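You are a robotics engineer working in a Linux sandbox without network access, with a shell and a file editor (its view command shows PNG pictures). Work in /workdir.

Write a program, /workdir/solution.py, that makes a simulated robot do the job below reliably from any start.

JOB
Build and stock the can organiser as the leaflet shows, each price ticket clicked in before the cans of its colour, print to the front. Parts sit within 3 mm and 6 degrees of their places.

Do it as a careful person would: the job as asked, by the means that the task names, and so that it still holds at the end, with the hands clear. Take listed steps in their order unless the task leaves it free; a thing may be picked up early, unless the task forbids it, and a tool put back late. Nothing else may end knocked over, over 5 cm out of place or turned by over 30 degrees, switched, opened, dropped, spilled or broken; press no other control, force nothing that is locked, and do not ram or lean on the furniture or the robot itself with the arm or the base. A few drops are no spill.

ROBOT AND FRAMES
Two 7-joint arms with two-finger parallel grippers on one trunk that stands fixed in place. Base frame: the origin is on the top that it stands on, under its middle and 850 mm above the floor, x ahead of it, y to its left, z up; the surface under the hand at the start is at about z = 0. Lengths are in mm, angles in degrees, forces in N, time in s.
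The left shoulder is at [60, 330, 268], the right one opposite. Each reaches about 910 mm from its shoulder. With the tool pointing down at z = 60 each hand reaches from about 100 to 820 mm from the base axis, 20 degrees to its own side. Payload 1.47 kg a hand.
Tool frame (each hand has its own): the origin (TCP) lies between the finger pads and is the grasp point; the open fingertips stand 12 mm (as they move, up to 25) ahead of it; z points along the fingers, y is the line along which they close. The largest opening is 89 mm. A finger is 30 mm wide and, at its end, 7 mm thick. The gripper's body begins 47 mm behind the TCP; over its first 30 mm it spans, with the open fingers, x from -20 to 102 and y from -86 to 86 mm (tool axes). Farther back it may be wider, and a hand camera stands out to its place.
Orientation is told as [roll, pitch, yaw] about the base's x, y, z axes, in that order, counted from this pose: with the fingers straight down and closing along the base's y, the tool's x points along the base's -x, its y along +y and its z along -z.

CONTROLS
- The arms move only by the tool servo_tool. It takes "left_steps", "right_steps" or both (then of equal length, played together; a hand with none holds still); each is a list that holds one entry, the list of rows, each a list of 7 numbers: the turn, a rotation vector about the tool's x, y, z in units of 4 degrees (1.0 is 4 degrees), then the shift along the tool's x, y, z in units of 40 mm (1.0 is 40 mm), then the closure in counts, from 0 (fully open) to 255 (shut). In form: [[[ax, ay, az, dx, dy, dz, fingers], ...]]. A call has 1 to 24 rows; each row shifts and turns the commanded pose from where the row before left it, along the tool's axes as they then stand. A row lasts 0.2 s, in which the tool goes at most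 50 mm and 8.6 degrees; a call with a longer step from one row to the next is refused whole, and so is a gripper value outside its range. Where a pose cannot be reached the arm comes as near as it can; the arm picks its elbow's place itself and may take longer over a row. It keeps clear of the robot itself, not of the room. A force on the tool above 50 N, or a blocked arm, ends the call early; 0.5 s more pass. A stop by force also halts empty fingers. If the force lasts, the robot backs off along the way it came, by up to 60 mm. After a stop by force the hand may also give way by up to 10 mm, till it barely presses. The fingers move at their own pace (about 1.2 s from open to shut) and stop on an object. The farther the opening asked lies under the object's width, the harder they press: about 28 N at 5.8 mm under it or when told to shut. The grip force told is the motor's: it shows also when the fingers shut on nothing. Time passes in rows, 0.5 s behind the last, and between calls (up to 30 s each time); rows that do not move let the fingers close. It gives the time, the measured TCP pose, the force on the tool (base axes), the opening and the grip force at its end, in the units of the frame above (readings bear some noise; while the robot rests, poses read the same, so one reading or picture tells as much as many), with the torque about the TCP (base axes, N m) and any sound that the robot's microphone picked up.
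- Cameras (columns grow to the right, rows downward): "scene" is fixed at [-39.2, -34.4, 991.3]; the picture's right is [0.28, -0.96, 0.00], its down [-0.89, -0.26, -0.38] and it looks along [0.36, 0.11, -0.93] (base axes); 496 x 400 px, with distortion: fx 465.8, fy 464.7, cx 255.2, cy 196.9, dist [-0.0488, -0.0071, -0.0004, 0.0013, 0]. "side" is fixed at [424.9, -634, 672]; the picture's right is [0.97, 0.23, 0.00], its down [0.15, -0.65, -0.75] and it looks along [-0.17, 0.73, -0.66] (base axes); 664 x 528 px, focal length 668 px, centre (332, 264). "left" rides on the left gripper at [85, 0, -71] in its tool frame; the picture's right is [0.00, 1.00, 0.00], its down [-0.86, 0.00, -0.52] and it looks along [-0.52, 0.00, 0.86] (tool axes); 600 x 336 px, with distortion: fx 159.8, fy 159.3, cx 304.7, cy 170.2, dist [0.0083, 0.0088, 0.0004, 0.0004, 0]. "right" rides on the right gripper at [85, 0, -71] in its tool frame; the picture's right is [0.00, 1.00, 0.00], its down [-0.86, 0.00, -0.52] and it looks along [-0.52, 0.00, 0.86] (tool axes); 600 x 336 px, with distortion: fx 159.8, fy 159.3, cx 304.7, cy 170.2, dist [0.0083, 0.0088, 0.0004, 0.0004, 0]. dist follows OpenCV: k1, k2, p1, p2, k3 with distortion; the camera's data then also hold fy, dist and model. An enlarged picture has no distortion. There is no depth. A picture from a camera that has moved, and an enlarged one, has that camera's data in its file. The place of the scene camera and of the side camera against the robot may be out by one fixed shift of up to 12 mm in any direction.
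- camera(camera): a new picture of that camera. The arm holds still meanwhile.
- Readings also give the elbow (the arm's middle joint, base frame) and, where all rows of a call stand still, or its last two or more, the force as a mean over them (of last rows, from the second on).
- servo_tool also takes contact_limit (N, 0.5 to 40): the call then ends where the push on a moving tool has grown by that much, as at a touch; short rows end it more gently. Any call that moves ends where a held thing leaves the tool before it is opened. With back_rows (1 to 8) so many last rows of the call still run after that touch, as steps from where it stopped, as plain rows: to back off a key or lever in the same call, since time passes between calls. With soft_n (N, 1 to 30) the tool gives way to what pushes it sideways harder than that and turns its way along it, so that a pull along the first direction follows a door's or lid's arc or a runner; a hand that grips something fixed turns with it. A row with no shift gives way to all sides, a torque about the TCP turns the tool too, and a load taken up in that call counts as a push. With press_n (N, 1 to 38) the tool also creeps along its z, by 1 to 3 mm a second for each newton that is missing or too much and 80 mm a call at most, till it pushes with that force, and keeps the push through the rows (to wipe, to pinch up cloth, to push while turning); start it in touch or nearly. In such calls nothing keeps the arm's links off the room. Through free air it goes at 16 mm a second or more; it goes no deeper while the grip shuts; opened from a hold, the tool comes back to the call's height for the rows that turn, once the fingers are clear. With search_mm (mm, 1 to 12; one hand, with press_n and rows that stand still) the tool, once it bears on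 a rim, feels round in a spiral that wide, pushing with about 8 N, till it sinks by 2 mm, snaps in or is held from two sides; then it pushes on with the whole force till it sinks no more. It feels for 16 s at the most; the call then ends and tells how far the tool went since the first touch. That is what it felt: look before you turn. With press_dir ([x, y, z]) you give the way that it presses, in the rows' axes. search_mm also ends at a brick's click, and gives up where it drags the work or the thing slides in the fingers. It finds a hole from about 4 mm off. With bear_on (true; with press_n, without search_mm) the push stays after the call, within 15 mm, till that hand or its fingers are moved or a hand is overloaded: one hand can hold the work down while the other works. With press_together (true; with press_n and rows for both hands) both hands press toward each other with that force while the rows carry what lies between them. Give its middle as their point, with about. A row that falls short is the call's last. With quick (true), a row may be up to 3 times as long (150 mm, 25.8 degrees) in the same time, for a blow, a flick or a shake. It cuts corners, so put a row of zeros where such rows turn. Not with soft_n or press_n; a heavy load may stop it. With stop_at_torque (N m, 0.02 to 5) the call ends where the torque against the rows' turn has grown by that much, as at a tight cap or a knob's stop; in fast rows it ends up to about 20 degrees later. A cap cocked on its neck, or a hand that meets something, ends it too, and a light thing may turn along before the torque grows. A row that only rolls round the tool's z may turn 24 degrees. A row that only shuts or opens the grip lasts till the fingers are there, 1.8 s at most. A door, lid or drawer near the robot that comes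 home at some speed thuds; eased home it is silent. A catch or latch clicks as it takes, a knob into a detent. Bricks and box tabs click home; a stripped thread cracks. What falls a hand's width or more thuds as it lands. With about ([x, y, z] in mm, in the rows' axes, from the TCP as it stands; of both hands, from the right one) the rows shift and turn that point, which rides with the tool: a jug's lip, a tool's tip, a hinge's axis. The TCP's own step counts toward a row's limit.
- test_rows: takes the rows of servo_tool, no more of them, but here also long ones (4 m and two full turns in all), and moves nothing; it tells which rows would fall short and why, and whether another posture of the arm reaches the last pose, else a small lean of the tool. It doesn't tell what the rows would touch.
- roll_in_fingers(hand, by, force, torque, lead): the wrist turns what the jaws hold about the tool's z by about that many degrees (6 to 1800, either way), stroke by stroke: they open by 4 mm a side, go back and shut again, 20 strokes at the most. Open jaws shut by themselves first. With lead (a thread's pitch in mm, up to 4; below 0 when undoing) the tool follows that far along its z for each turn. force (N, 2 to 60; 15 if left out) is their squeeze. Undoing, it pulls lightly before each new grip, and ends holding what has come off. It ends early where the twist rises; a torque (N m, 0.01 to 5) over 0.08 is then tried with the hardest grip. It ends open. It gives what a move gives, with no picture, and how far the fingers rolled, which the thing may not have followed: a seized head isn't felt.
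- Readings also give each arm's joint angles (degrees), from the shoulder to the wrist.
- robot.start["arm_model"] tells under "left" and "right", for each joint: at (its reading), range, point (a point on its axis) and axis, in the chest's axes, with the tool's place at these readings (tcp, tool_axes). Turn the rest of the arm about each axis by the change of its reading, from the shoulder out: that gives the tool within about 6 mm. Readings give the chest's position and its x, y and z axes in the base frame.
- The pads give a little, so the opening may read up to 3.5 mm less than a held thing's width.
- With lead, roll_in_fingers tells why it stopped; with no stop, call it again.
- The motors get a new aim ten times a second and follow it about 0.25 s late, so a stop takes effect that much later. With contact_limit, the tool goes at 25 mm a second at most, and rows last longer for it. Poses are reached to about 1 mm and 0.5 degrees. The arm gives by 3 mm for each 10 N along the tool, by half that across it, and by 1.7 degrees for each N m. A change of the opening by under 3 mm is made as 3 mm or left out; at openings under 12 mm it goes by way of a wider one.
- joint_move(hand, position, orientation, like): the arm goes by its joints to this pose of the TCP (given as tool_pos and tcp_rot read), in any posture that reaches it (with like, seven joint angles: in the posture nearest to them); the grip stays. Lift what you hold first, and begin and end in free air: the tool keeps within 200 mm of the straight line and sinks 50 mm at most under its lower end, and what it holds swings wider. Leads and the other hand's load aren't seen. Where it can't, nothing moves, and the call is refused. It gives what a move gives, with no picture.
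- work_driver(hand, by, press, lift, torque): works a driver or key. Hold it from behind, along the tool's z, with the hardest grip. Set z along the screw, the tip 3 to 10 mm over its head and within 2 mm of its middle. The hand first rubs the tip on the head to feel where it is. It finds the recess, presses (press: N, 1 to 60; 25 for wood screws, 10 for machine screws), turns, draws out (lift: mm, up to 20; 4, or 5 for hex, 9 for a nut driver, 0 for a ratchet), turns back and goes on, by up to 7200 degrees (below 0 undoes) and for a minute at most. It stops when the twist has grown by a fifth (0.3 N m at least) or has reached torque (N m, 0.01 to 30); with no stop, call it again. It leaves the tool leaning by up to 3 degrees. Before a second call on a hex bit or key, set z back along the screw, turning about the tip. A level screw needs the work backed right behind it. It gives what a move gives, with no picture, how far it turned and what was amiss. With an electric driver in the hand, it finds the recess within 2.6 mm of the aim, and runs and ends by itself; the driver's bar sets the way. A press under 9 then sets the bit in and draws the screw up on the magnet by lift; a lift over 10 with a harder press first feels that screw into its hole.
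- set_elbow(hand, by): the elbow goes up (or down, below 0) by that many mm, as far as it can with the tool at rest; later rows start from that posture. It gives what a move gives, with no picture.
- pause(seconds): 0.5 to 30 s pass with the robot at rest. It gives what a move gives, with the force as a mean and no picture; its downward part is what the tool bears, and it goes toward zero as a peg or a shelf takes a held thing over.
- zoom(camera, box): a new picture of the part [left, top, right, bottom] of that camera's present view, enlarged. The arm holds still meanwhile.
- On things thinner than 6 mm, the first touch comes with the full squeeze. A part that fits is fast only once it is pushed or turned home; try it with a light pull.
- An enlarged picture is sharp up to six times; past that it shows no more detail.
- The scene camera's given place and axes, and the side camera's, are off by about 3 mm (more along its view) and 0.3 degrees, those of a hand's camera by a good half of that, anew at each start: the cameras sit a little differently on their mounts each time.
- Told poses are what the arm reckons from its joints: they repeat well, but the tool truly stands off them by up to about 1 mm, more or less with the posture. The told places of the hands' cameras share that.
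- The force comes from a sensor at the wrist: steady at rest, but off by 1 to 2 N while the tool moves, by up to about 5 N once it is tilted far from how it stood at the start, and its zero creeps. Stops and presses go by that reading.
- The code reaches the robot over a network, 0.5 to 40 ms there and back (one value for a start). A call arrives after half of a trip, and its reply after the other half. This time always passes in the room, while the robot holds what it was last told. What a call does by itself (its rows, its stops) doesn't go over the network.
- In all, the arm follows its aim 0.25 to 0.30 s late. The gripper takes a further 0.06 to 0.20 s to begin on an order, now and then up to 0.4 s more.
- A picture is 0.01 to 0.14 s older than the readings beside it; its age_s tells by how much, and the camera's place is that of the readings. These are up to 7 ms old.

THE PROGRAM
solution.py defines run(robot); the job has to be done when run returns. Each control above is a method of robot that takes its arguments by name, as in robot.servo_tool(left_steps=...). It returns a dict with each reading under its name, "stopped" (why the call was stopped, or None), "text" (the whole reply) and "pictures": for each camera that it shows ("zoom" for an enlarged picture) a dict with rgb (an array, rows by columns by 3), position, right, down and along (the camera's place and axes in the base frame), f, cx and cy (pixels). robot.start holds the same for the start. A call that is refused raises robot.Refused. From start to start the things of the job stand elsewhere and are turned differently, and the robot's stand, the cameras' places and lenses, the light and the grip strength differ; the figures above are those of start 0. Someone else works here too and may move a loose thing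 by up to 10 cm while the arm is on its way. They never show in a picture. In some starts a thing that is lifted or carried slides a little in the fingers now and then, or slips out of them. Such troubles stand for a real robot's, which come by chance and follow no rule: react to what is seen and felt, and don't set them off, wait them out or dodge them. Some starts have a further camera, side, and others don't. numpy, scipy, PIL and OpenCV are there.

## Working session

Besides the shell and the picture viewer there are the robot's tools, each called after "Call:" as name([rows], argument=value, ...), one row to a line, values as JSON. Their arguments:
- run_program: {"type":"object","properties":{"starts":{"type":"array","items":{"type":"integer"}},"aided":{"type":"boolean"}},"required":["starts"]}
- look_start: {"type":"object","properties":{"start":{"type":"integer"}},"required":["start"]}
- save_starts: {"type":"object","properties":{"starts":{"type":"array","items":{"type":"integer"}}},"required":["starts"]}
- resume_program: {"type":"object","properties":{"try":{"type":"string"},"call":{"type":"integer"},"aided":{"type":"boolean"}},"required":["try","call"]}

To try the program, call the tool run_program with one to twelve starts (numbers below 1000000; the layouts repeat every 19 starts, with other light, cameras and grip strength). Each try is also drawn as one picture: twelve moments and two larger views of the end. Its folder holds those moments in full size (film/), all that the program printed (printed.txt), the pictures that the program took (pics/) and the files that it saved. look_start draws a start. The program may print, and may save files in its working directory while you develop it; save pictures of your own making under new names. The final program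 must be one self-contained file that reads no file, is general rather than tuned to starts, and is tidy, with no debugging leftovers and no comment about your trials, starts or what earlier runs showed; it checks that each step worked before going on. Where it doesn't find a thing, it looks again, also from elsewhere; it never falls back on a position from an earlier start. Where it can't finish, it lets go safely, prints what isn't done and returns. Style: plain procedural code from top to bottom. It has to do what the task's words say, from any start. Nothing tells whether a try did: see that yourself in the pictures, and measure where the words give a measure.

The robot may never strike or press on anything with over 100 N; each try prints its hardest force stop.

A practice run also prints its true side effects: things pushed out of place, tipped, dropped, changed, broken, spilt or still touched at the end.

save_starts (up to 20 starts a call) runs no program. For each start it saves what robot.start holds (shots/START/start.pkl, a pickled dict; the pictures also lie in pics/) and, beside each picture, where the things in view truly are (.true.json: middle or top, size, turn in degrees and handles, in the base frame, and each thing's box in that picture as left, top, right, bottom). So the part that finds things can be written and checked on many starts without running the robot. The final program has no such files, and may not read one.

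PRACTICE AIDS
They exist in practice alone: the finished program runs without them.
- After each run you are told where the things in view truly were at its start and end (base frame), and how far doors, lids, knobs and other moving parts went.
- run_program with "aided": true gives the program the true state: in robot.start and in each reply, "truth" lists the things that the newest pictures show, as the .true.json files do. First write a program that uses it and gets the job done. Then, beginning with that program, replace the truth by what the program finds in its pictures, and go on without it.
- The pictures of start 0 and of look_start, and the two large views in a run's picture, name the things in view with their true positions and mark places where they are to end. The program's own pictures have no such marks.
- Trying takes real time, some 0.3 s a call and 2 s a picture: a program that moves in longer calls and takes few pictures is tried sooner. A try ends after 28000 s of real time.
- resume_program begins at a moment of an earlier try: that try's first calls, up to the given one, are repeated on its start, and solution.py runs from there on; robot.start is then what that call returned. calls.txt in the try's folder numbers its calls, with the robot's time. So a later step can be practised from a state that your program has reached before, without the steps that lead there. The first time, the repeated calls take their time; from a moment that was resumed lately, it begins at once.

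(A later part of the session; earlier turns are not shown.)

View /workdir/v/a.png

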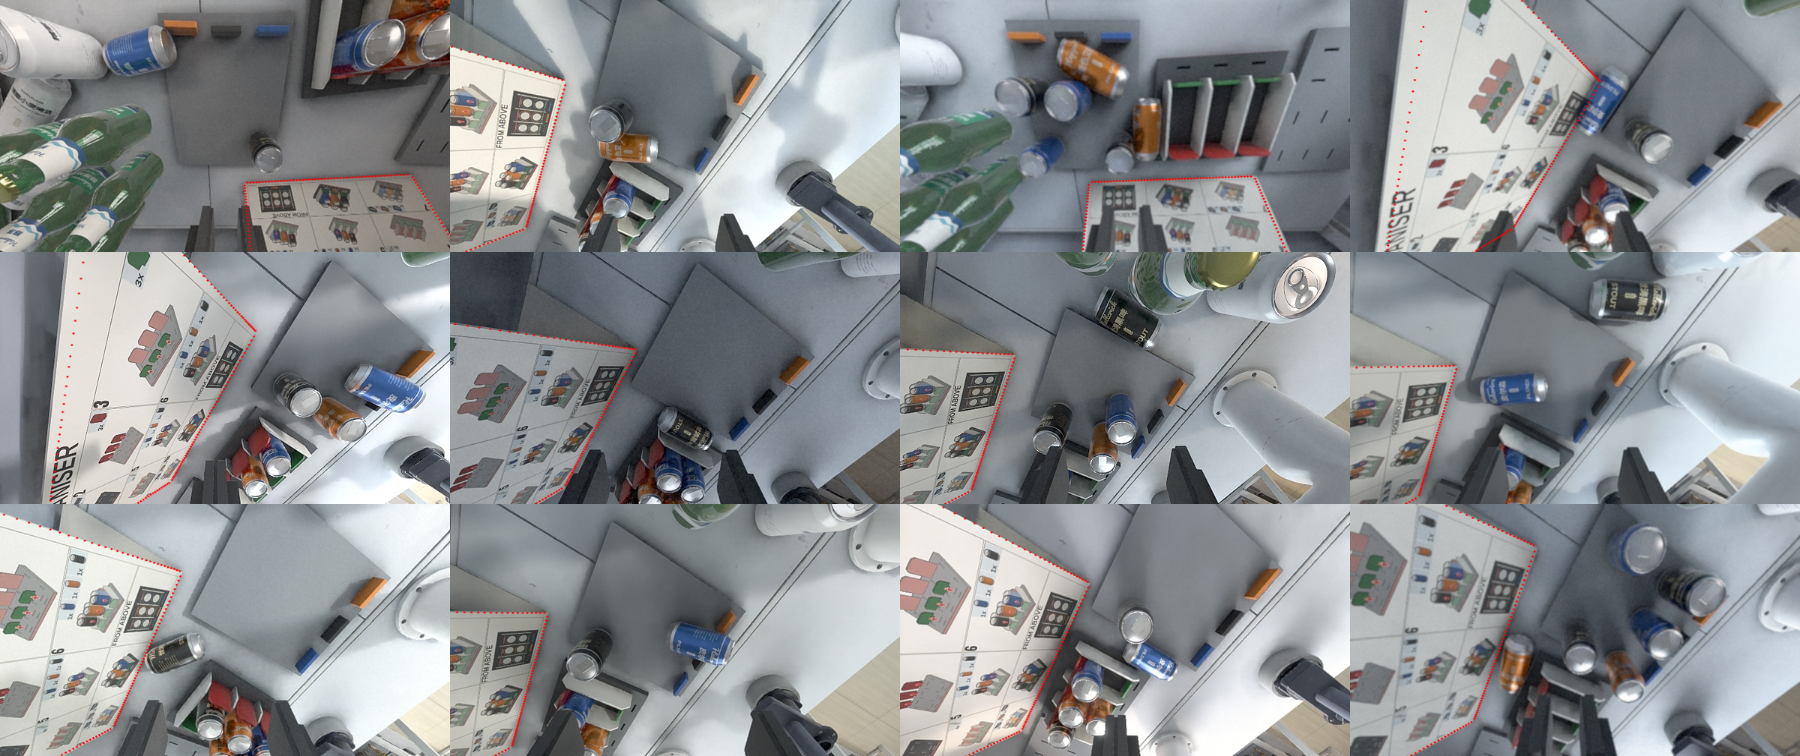

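```bash
cd /workdir && ls && wc -l src/*.py && cat src/a_model.py
```

```text
build.sh
dev
mont.py
pics
runs
shots
solution.py
src
src_bak_024
src_bak_028
src_bak_029
src_bak_031
src_bak_033
src_bak_034
src_bak_036
src_bak_038
src_bak_039
src_bak_041
start0
v
zm.py
   401 src/a_model.py
   608 src/b_plan.py
   130 src/c_move.py
   554 src/d_see.py
   772 src/e_job.py
    47 src/z_dev.py
  2512 total
"""Build and stock the can organiser.

The hand cameras find the rack, the base, the cans and the tickets by fitting their outlines. Then the
leaflet's steps are done in order: each part is measured, gripped, carried, put in by feel and checked.
Parts that slip out are looked for and picked up again; parts that lean or stand aside are righted.

Lengths are in mm and angles in degrees. A pose is a 4 x 4 matrix in the robot's base frame.
A part's own frame lies in the middle of its body's lower face, x along its width and z up.
"""
from functools import lru_cache
from itertools import islice, product
from types import SimpleNamespace

import cv2
import numpy as np
from scipy.ndimage import gaussian_filter
from scipy.optimize import least_squares
from scipy.spatial.distance import cdist
from scipy.spatial.transform import Rotation

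HANDS = ("left", "right")
PLATES = ("tall stop", "low stop", "divider")

# Width, thickness and height of each body, the cut at its top corners, and where its tabs are.
SIZES = {"tall stop": (52, 4, 75), "low stop": (52, 4, 40), "divider": (140, 4, 55),
         "ticket": (47.8, 7.4, 30), "can": (53, 53, 111)}
CORNER_CUTS = {"tall stop": 8, "low stop": 8, "divider": 15, "ticket": 1}
TABS = {"tall stop": (0,), "low stop": (0,), "divider": (-40, 40), "ticket": (0,), "can": ()}
TAB_WIDTH, TAB_DEPTH = 24, 10
SLOT_SIZE = (24.6, 4.6)
# A ticket's label: corners. A can's rim: radii. Its pull tab: size and middle.
LABEL = np.array([(-20.1, -3.7, 2.8), (-20.1, -3.7, 23.4), (20.1, -3.7, 23.4), (20.1, -3.7, 2.8)])
RIM_RADII = (21, 21.4, 21.8, 22.2, 22.6)
PULL_TAB = ((13.4, 24), (0, -6.2, 108.7))
# Height and radius of a can's foot and heel, of its sleeve's hem, shoulder and neck, and of its rim.
CAN_RINGS = ((0, 19), (12, 26.5), (17.5, 26.5), (95, 26.5), (104.5, 22.8), (111, 22.3))
# Weights on red, green and blue that make a thing of each colour stand out from grey.
TINTS = {"red": (1, -0.5, -0.5), "green": (-0.7, 1, -0.3), "blue": (-0.8, 0, 0.8),
         "orange": (0.7, 0, -0.7), "white": (0.33, 0.33, 0.33), "black": (-0.33, -0.33, -0.33)}

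# The organiser's base: x runs from its front edge to the back, y to the left.
BASE_SIZE = (190, 226, 18)
LANES = {"black": 66, "orange": 0, "blue": -66}
TOLERANCE = 3
# The leaflet's steps in order: kind of part, colour, and x, y and yaw of its place on the base.
LEAFLET = (
    [("tall stop", "red", 62, y, -90) for y in (0, -66, 66)]
    + [("low stop", "green", -54, y, -90) for y in (-66, 0, 66)]
    + [("divider", "white", 8, y, 0) for y in (-99, -33, 33, 99)]
    + [("can", colour, 31.5, LANES[colour], 0) for colour in ("orange", "blue", "black")]
    + [("can", colour, -23.6, LANES[colour], 0) for colour in ("orange", "blue", "black")]
    + [("ticket", colour, -80, LANES[colour], -90) for colour in ("blue", "orange", "black")])

# The rack that the plates come in, and the tray with the cans and tickets.
CARRIER_TOP = 16
CARRIER_SIZE = (262, 222)
TRAY_FROM_RACK = (-10, -514, 0)
RACK_SLOTS = ([("tall stop", "red", -58, y, -90) for y in (-72, 0, 72)]
              + [("low stop", "green", -103, y, -90) for y in (-72, 0, 72)]
              + [("divider", "white", 47, y, 0) for y in (-84, -28, 28, 84)])
TICKET_ROW, TICKET_PITCH = -100, 72

# Furniture and goods to keep clear of, as two corners of a box, counted from the rack's middle.
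KEEP_OUT = [
    ((-148, 183, 0), (400, 253, 1000)),      # side frame of the shelf
    ((-198, 173, 0), (-143, 273, 180)),      # packets that hang on it
    ((-800, 305, 0), (400, 400, 1000)),      # curtain
    ((322, -1200, 0), (420, 253, 1000)),     # back rail and wall
    ((-5, -1200, 0), (182, -665, 280)),      # bottles
    ((182, -1200, 0), (330, -730, 280)),
    ((-125, -1200, 0), (0, -725, 135)),      # other cans
    ((147, -505, 0), (330, 0, 60)),          # the leaning leaflet, in steps
    ((175, -505, 0), (330, 0, 130)),
    ((210, -505, 0), (330, 0, 200)),
    ((245, -505, 0), (330, 0, 275))]
# Room to leave to the furniture and to the idle arm: as wanted, and at the least.
MARGINS = ((15, 22), (3, 18))
# The links feel nothing, so they keep this much farther from the furniture than the hand.
LINK_BERTH = 8

# The arms: shoulder, step from each joint to the next, joint ranges, and capsules round the links
# of the left arm (link, two ends in that link's frame, radius). The right arm is its mirror image.
SHOULDERS = {"left": (60, 330, 268), "right": (60, -330, 268)}
JOINT_STEPS = [(0, 0, 0), (0, 0, 0), (0, 0, 293), (52.5, 0, 0), (-77.5, 0, 342.5), (0, 0, 0),
               (-76, 0, 97)]
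TOOL_LENGTH = 149.9
JOINT_LOW = np.array([-170, -110, -150, 15, -130, -60, -171])
JOINT_HIGH = np.array([170, 110, 150, 176, 130, 150, 171])
# A posture in which the arm is at ease, and how far each joint may be from it where the hands meet.
EASY_JOINTS = np.array([35, -5, -15, 110, 0, 70, 0])
EASY_SPAN = np.array([75, 45, 80, 48, 100, 52, 160])
LINK_CAPSULES = [
    (0, (0, 0, -100), (0, 0, 0), 50), (0, (0, 10, 0), (0, -50, 0), 50),
    (1, (0, -85, 0), (0, -85, 90), 52), (1, (0, -85, 100), (0, 0, 130), 50),
    (1, (0, 0, 130), (0, 0, 200), 48),
    (2, (0, 0, -93), (52, 0, 0), 48), (2, (52, 0, 0), (52, 30, 0), 48), (2, (30, -8, 8), (30, -8, 8), 60),
    (3, (0, 75, 0), (-67, 70, 57), 48), (3, (-77, 70, 67), (-77, 0, 77), 46),
    (3, (-77, 0, 77), (-77, 0, 177), 46),
    (4, (0, 0, -165), (0, 55, -75), 40), (4, (0, 55, -75), (0, 70, 0), 34),
    (5, (0, 40, 0), (0, -10, 0), 40), (5, (0, 0, 0), (-76, 0, 5), 42),
    (5, (-76, 0, -5), (-76, 0, 95), 42)]

# The grippers.
FULL_GAP, GAP_PER_COUNT, SHUT = 88.7, 0.348, 255
FINGER_WIDTH = 30
# How far a held part may have slid down in the fingers.
SAG = 20


# ---------------------------------------------------------------------------------------------
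# Poses

def shift(x=0.0, y=0.0, z=0.0):
    pose = np.eye(4)
    pose[:3, 3] = x, y, z
    return pose


def turn(axis, degrees):
    pose = np.eye(4)
    pose[:3, :3] = Rotation.from_euler(axis, degrees, degrees=True).as_matrix()
    return pose


def upright(x, y, z, yaw=0.0):
    return shift(x, y, z) @ turn("z", yaw)


def nudge(values):
    """The pose for a shift (three numbers) and a rotation vector in degrees (three more)."""
    pose = shift(*values[:3])
    pose[:3, :3] = Rotation.from_rotvec(np.radians(values[3:6])).as_matrix()
    return pose


def inverse(pose):
    return np.linalg.inv(pose)


def transform(pose, points):
    """Points carried by a pose, or by each of a stack of poses."""
    rotation = np.swapaxes(pose[..., :3, :3], -1, -2)
    return np.asarray(points, float) @ rotation + pose[..., None, :3, 3]


def yaw_of(pose):
    return np.degrees(np.arctan2(pose[..., 1, 0], pose[..., 0, 0]))


def wrapped(degrees):
    return (np.asarray(degrees) + 180) % 360 - 180


def unit(vectors):
    return vectors / np.linalg.norm(vectors, axis=-1, keepdims=True)


def tilt_of(pose):
    return np.degrees(np.arccos(np.clip(pose[2, 2], -1, 1)))


def levelled(pose):
    return upright(*pose[:3, 3], yaw_of(pose))


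def apart(a, b):
    """Distance and angle between two poses."""
    angle = Rotation.from_matrix(a[:3, :3].T @ b[:3, :3]).magnitude()
    return np.linalg.norm(a[:3, 3] - b[:3, 3]), np.degrees(angle)


DOWN = turn("y", 180)


# ---------------------------------------------------------------------------------------------
# Kinematics

def link_frames(hand, joints):
    """Poses of the seven links and the tool, for each row of joint angles."""
    angles = np.radians(np.atleast_2d(joints))
    frame, frames = shift(*SHOULDERS[hand]), []
    for i, step in enumerate(JOINT_STEPS):
        a, b = (2, 0) if i % 2 else (0, 1) if hand == "right" else (1, 0)
        link = np.tile(shift(*step), (len(angles), 1, 1))
        link[:, a, a] = link[:, b, b] = np.cos(angles[:, i])
        link[:, b, a] = np.sin(angles[:, i])
        link[:, a, b] = -link[:, b, a]
        frame = frame @ link
        frames.append(frame)
    frames.append(frame @ shift(z=TOOL_LENGTH) @ np.diag([-1, -1, 1, 1]))
    return np.stack(frames, 1)


def follow(hand, joints, goals, rounds):
    """Bring each posture to its goal pose by least joint motion, as the servo does.

    Returns the joint angles, whether the goal was reached, and how far from singular the arm is.
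    """
    joints = np.array(joints, float)
    lever, side = 300.0, 1 if hand == "right" else -1
    for _ in range(rounds + 1):
        frames = link_frames(hand, joints)
        tool = frames[:, 7]
        axes = side * frames[:, :7, :3, 2]
        axes[:, 1::2] = frames[:, 1:7:2, :3, 1]
        arms = (tool[:, None, :3, 3] - frames[:, :7, :3, 3]) / lever
        jacobian = np.concatenate([np.cross(axes, arms), axes], 2)
        twist = Rotation.from_matrix(goals[..., :3, :3] @ np.swapaxes(tool[:, :3, :3], 1, 2))
        error = np.c_[(goals[..., :3, 3] - tool[:, :3, 3]) / lever, twist.as_rotvec()]
        square = np.swapaxes(jacobian, 1, 2) @ jacobian
        step = (jacobian @ np.linalg.solve(square + 1e-3 * np.eye(6), error[..., None]))[..., 0]
        joints += np.degrees(step / np.maximum(1, 2 * np.abs(step).max(1, keepdims=True)))
    agility = np.sqrt(np.abs(np.linalg.eigvalsh(square)[:, 0]))
    return joints, np.abs(error).max(1) < 2e-3, agility


def in_range(joints):
    return ((joints > JOINT_LOW) & (joints < JOINT_HIGH)).all(-1)


def solve_arm(hand, seeds, goals):
    """Postures near the seeds that reach the goals, and whether they do so within the joints' ranges."""
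    spins = yaw_of(inverse(link_frames(hand, seeds)[:, 7]) @ goals)
    seeds = seeds + np.outer(spins if hand == "right" else -spins, np.eye(7)[6])
    joints, reached, _ = follow(hand, seeds, goals, 18)
    return wrapped(joints), reached & in_range(wrapped(joints))


def postures(hand, goal, count=28):
    """Joint angles that reach a pose, with the elbow in many different places."""
    rng = np.random.default_rng(0)
    wrist = transform(goal, [(0, 0, -240)])[0] - SHOULDERS[hand]
    heading = np.degrees(np.arctan2(wrist[1], wrist[0])) * (1 if hand == "right" else -1)
    swing = np.linspace(-110, 110, count)
    seeds = np.tile([heading, 0, 0, 115, 0, 70, 0], (count, 1)).astype(float)
    seeds[:, 0] += swing
    seeds[:, 1] += rng.uniform(-50, 40, count)
    seeds[:, 2] -= swing * rng.uniform(0.3, 1.1, count)
    joints, reached = solve_arm(hand, seeds, goal)
    return joints[reached]


# ---------------------------------------------------------------------------------------------
# Clearance: the robot is a set of balls, everything else a set of boxes and upright cylinders

@lru_cache(None)
def ball_row(start, end, radius, spacing):
    count = int(np.ceil(np.linalg.norm(np.subtract(end, start)) / spacing)) + 1
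    return np.c_[np.linspace(start, end, count), np.full(count, radius)]


def link_balls(hand, frames, links=range(6)):
    """Centres and radii of the balls round these links, for each posture."""
    mirror = (1, 1 if hand == "left" else -1, 1)
    rows = [(link, ball_row(start, end, radius, 40))
            for link, start, end, radius in LINK_CAPSULES if link in links]
    centres = [transform(frames[:, link], balls[:, :3] * mirror) for link, balls in rows]
    return np.concatenate(centres, 1), np.concatenate([balls[:, 3] for _, balls in rows])


def fingertip(gap):
    """How far the fingertips stand ahead of the TCP at this opening."""
    return 24.5 - 12.5 * (max(gap - 25, 0) / 64) ** 2


@lru_cache(None)
def tool_balls(gap):
    """Balls round the gripper and its camera, in the tool's frame."""
    tip, half = fingertip(gap), gap / 2
    rows = [ball_row((0, -34, -66), (0, 34, -66), 19, 17),
            ball_row((0, -26, -90), (0, 26, -90), 27, 26),
            ball_row((0, -14, -120), (0, 14, -120), 38, 28),
            ball_row((0, 0, -150), (0, 0, -200), 42, 50),
            ball_row((-42, 0, -93), (-42, 0, -106), 16, 13),
            ball_row((40, 0, -100), (78, 0, -88), 14, 19),
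            ball_row((88, 0, -78), (97, 0, -84), 17, 10)]
    for side in (-1, 1):
        pad, rib = side * (half + 3.3), side * (half + 8.5)
        for z in (tip - 3.3, tip - 13, tip - 24):
            rows.append(ball_row((-12.7, pad, z), (12.7, pad, z), 3.3, 6.5))
        for z in (tip - 11, tip - 22):
            rows.append(ball_row((-5, rib, z), (5, rib, z), 4, 10))
        rows.append(ball_row((0, side * (half + 8), -24), (0, side * (34 + 0.43 * gap), -45), 15, 14))
    return np.concatenate(rows)


def body_balls(gap):
    """Balls round the gripper and its camera, without the fingers."""
    return tool_balls(gap)[tool_balls(gap)[:, 3] > 10]


def profile(kind):
    """The corners round the face of a plate or ticket, with its tabs."""
    half, height, cut = SIZES[kind][0] / 2, SIZES[kind][2], CORNER_CUTS[kind]
    corners = [(half, 0), (half, height - cut), (half - cut, height),
               (cut - half, height), (-half, height - cut), (-half, 0)]
    for tab in TABS[kind]:
        left, right = tab - TAB_WIDTH / 2, tab + TAB_WIDTH / 2
        corners += [(left, 0), (left, -TAB_DEPTH), (right, -TAB_DEPTH), (right, 0)]
    return np.insert(np.array(corners, float), 1, 0, axis=1)


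def load_balls(kind, in_hand):
    """Balls round a held part, in the tool's frame."""
    if kind == "can":
        foot = [(20 * np.cos(angle), 20 * np.sin(angle), 6, 6.5) for angle in np.radians(range(0, 360, 45))]
        balls = np.r_[foot, ball_row((0, 0, 27), (0, 0, 105), 26.5, 27)] - (0, 0, SAG, 0)
    else:
        end, low = SIZES[kind][0] / 2 - 4, 4 - TAB_DEPTH - SAG
        balls = np.r_[ball_row((-end, 0, low), (end, 0, low), 4, 15), np.insert(profile(kind)[:6], 3, 2, axis=1)]
    return np.c_[transform(in_hand, balls[:, :3]), balls[:, 3]]


def block(pose, size, radius=0.0, berth=0.0):
    """An obstacle that stands on a pose, with rounded upright edges and a wider berth for the arm's links."""
    half = np.array(size, float) / 2
    centre = pose @ shift(z=half[2])
    return SimpleNamespace(inward=inverse(centre), half=half - (radius, radius, 0), radius=radius, berth=berth,
                           middle=centre[:3, 3], extent=np.abs(centre[:3, :3]) @ half)


def box(low, high, berth=0.0):
    middle = np.add(low, high) / 2
    return block(shift(middle[0], middle[1], low[2]), np.subtract(high, low), berth=berth)


def part_block(part, spread=0.0):
    width, thickness, height = SIZES[part.kind]
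    radius = spread + (width / 2 if part.kind == "can" else 0)
    return block(part.pose, (width + 2 * spread, thickness + 2 * spread, height), radius)


def stand_blocks():
    """The table top, the camera mast with its foot, and the arms' pedestals with the room kept round them."""
    found = [box((-900, -1500, -100), (1200, 1500, 0)),
             box((-110, -28, 0), (65, 28, 105)), block(shift(), (92, 92, 95), 46),
             block(shift(12, -4, 100) @ turn("y", -15.3), (70, 70, 900), 35)]
    for x, y, _ in SHOULDERS.values():
        found += [block(shift(x, y), (150, 150, 168), 75), block(shift(x, y), (170, 170, 30), 85)]
    return found


def furniture_blocks(cell, margin=0):
    return [box(cell.anchor + low - margin, cell.anchor + high + margin, LINK_BERTH)
            for low, high in KEEP_OUT if cell.anchor is not None]


def obstacles(cell, without=None, spread=0.0):
    """The robot's stand, the furniture and the things of the job, as far as they are known."""
    found = stand_blocks() + furniture_blocks(cell, cell.margins[0])
    found += [block(pose, (*CARRIER_SIZE, CARRIER_TOP - 2)) for pose in cell.carriers.values()]
    if cell.base is not None:
        found.append(block(cell.base @ shift(z=-BASE_SIZE[2]), BASE_SIZE))
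    return found + [part_block(part, spread) for part in cell.parts if part is not without]


def is_over(carrier, point):
    return (np.abs(transform(inverse(carrier), [point])[0, :2]) < np.divide(CARRIER_SIZE, 2)).all()


def gaps(blocks, centres, radii):
    """For each set of balls, its gap to each of the obstacles, up to 60 mm."""
    found = np.full((len(centres), len(blocks)), 60.0)
    low, high = (centres - radii[:, None]).min((0, 1)), (centres + radii[:, None]).max((0, 1))
    for i, item in enumerate(blocks):
        if (np.abs(np.clip(item.middle, low, high) - item.middle) - item.extent).max() > 60:
            continue
        x, y, z = (np.abs(transform(item.inward, centres.reshape(-1, 3))) - item.half).T
        flat = (np.sqrt(np.maximum(x, 0) ** 2 + np.maximum(y, 0) ** 2)
                + np.minimum(np.maximum(x, y), 0) - item.radius)
        gap = np.sqrt(np.maximum(flat, 0) ** 2 + np.maximum(z, 0) ** 2) + np.minimum(np.maximum(flat, z), 0)
        found[:, i] = np.minimum((gap.reshape(len(centres), -1) - radii).min(1), 60)
    return found


def tool_gaps(blocks, poses, balls):
    return gaps(blocks, transform(poses, balls[:, :3]), balls[:, 3])


def arm_gaps(blocks, hand, joints, idle, load=()):
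    """For each posture, the arm's gaps to the obstacles, and with its load to its shoulder and the idle arm."""
    frames = link_frames(hand, joints)
    centres, radii = link_balls(hand, frames, range(1, 6))
    body = np.array([*body_balls(50), *load])
    whole = np.concatenate([centres, transform(frames[:, 7], body[:, :3])], 1)
    sizes = np.r_[radii, body[:, 3]]
    other_arm = (cdist(whole.reshape(-1, 3), idle[:, :3]) - idle[:, 3]).min(1).reshape(len(whole), -1)
    shoulder, shoulder_radii = link_balls(hand, frames, (0, 1))
    wrist = len(link_balls(hand, frames[:1], (1, 2, 3))[1]) + 2
    own = np.linalg.norm(whole[:, wrist:, None] - shoulder[:, None], axis=3) - shoulder_radii
    return np.c_[gaps(blocks, centres, radii) - [item.berth for item in blocks],
                 (own.min(2) - sizes[wrist:]).min(1) - 10, (other_arm - sizes).min(1)]


def arm_as_balls(cell, hand, joints):
    """An idle arm as balls, with the room that the robot keeps round it."""
    frames = link_frames(hand, joints)
    centres, radii = link_balls(hand, frames)
    balls = body_balls(FULL_GAP)
    centres = np.r_[centres[0], transform(frames[0, 7], balls[:, :3])]
    return np.c_[centres, np.r_[radii, balls[:, 3]] + cell.margins[1]]
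```

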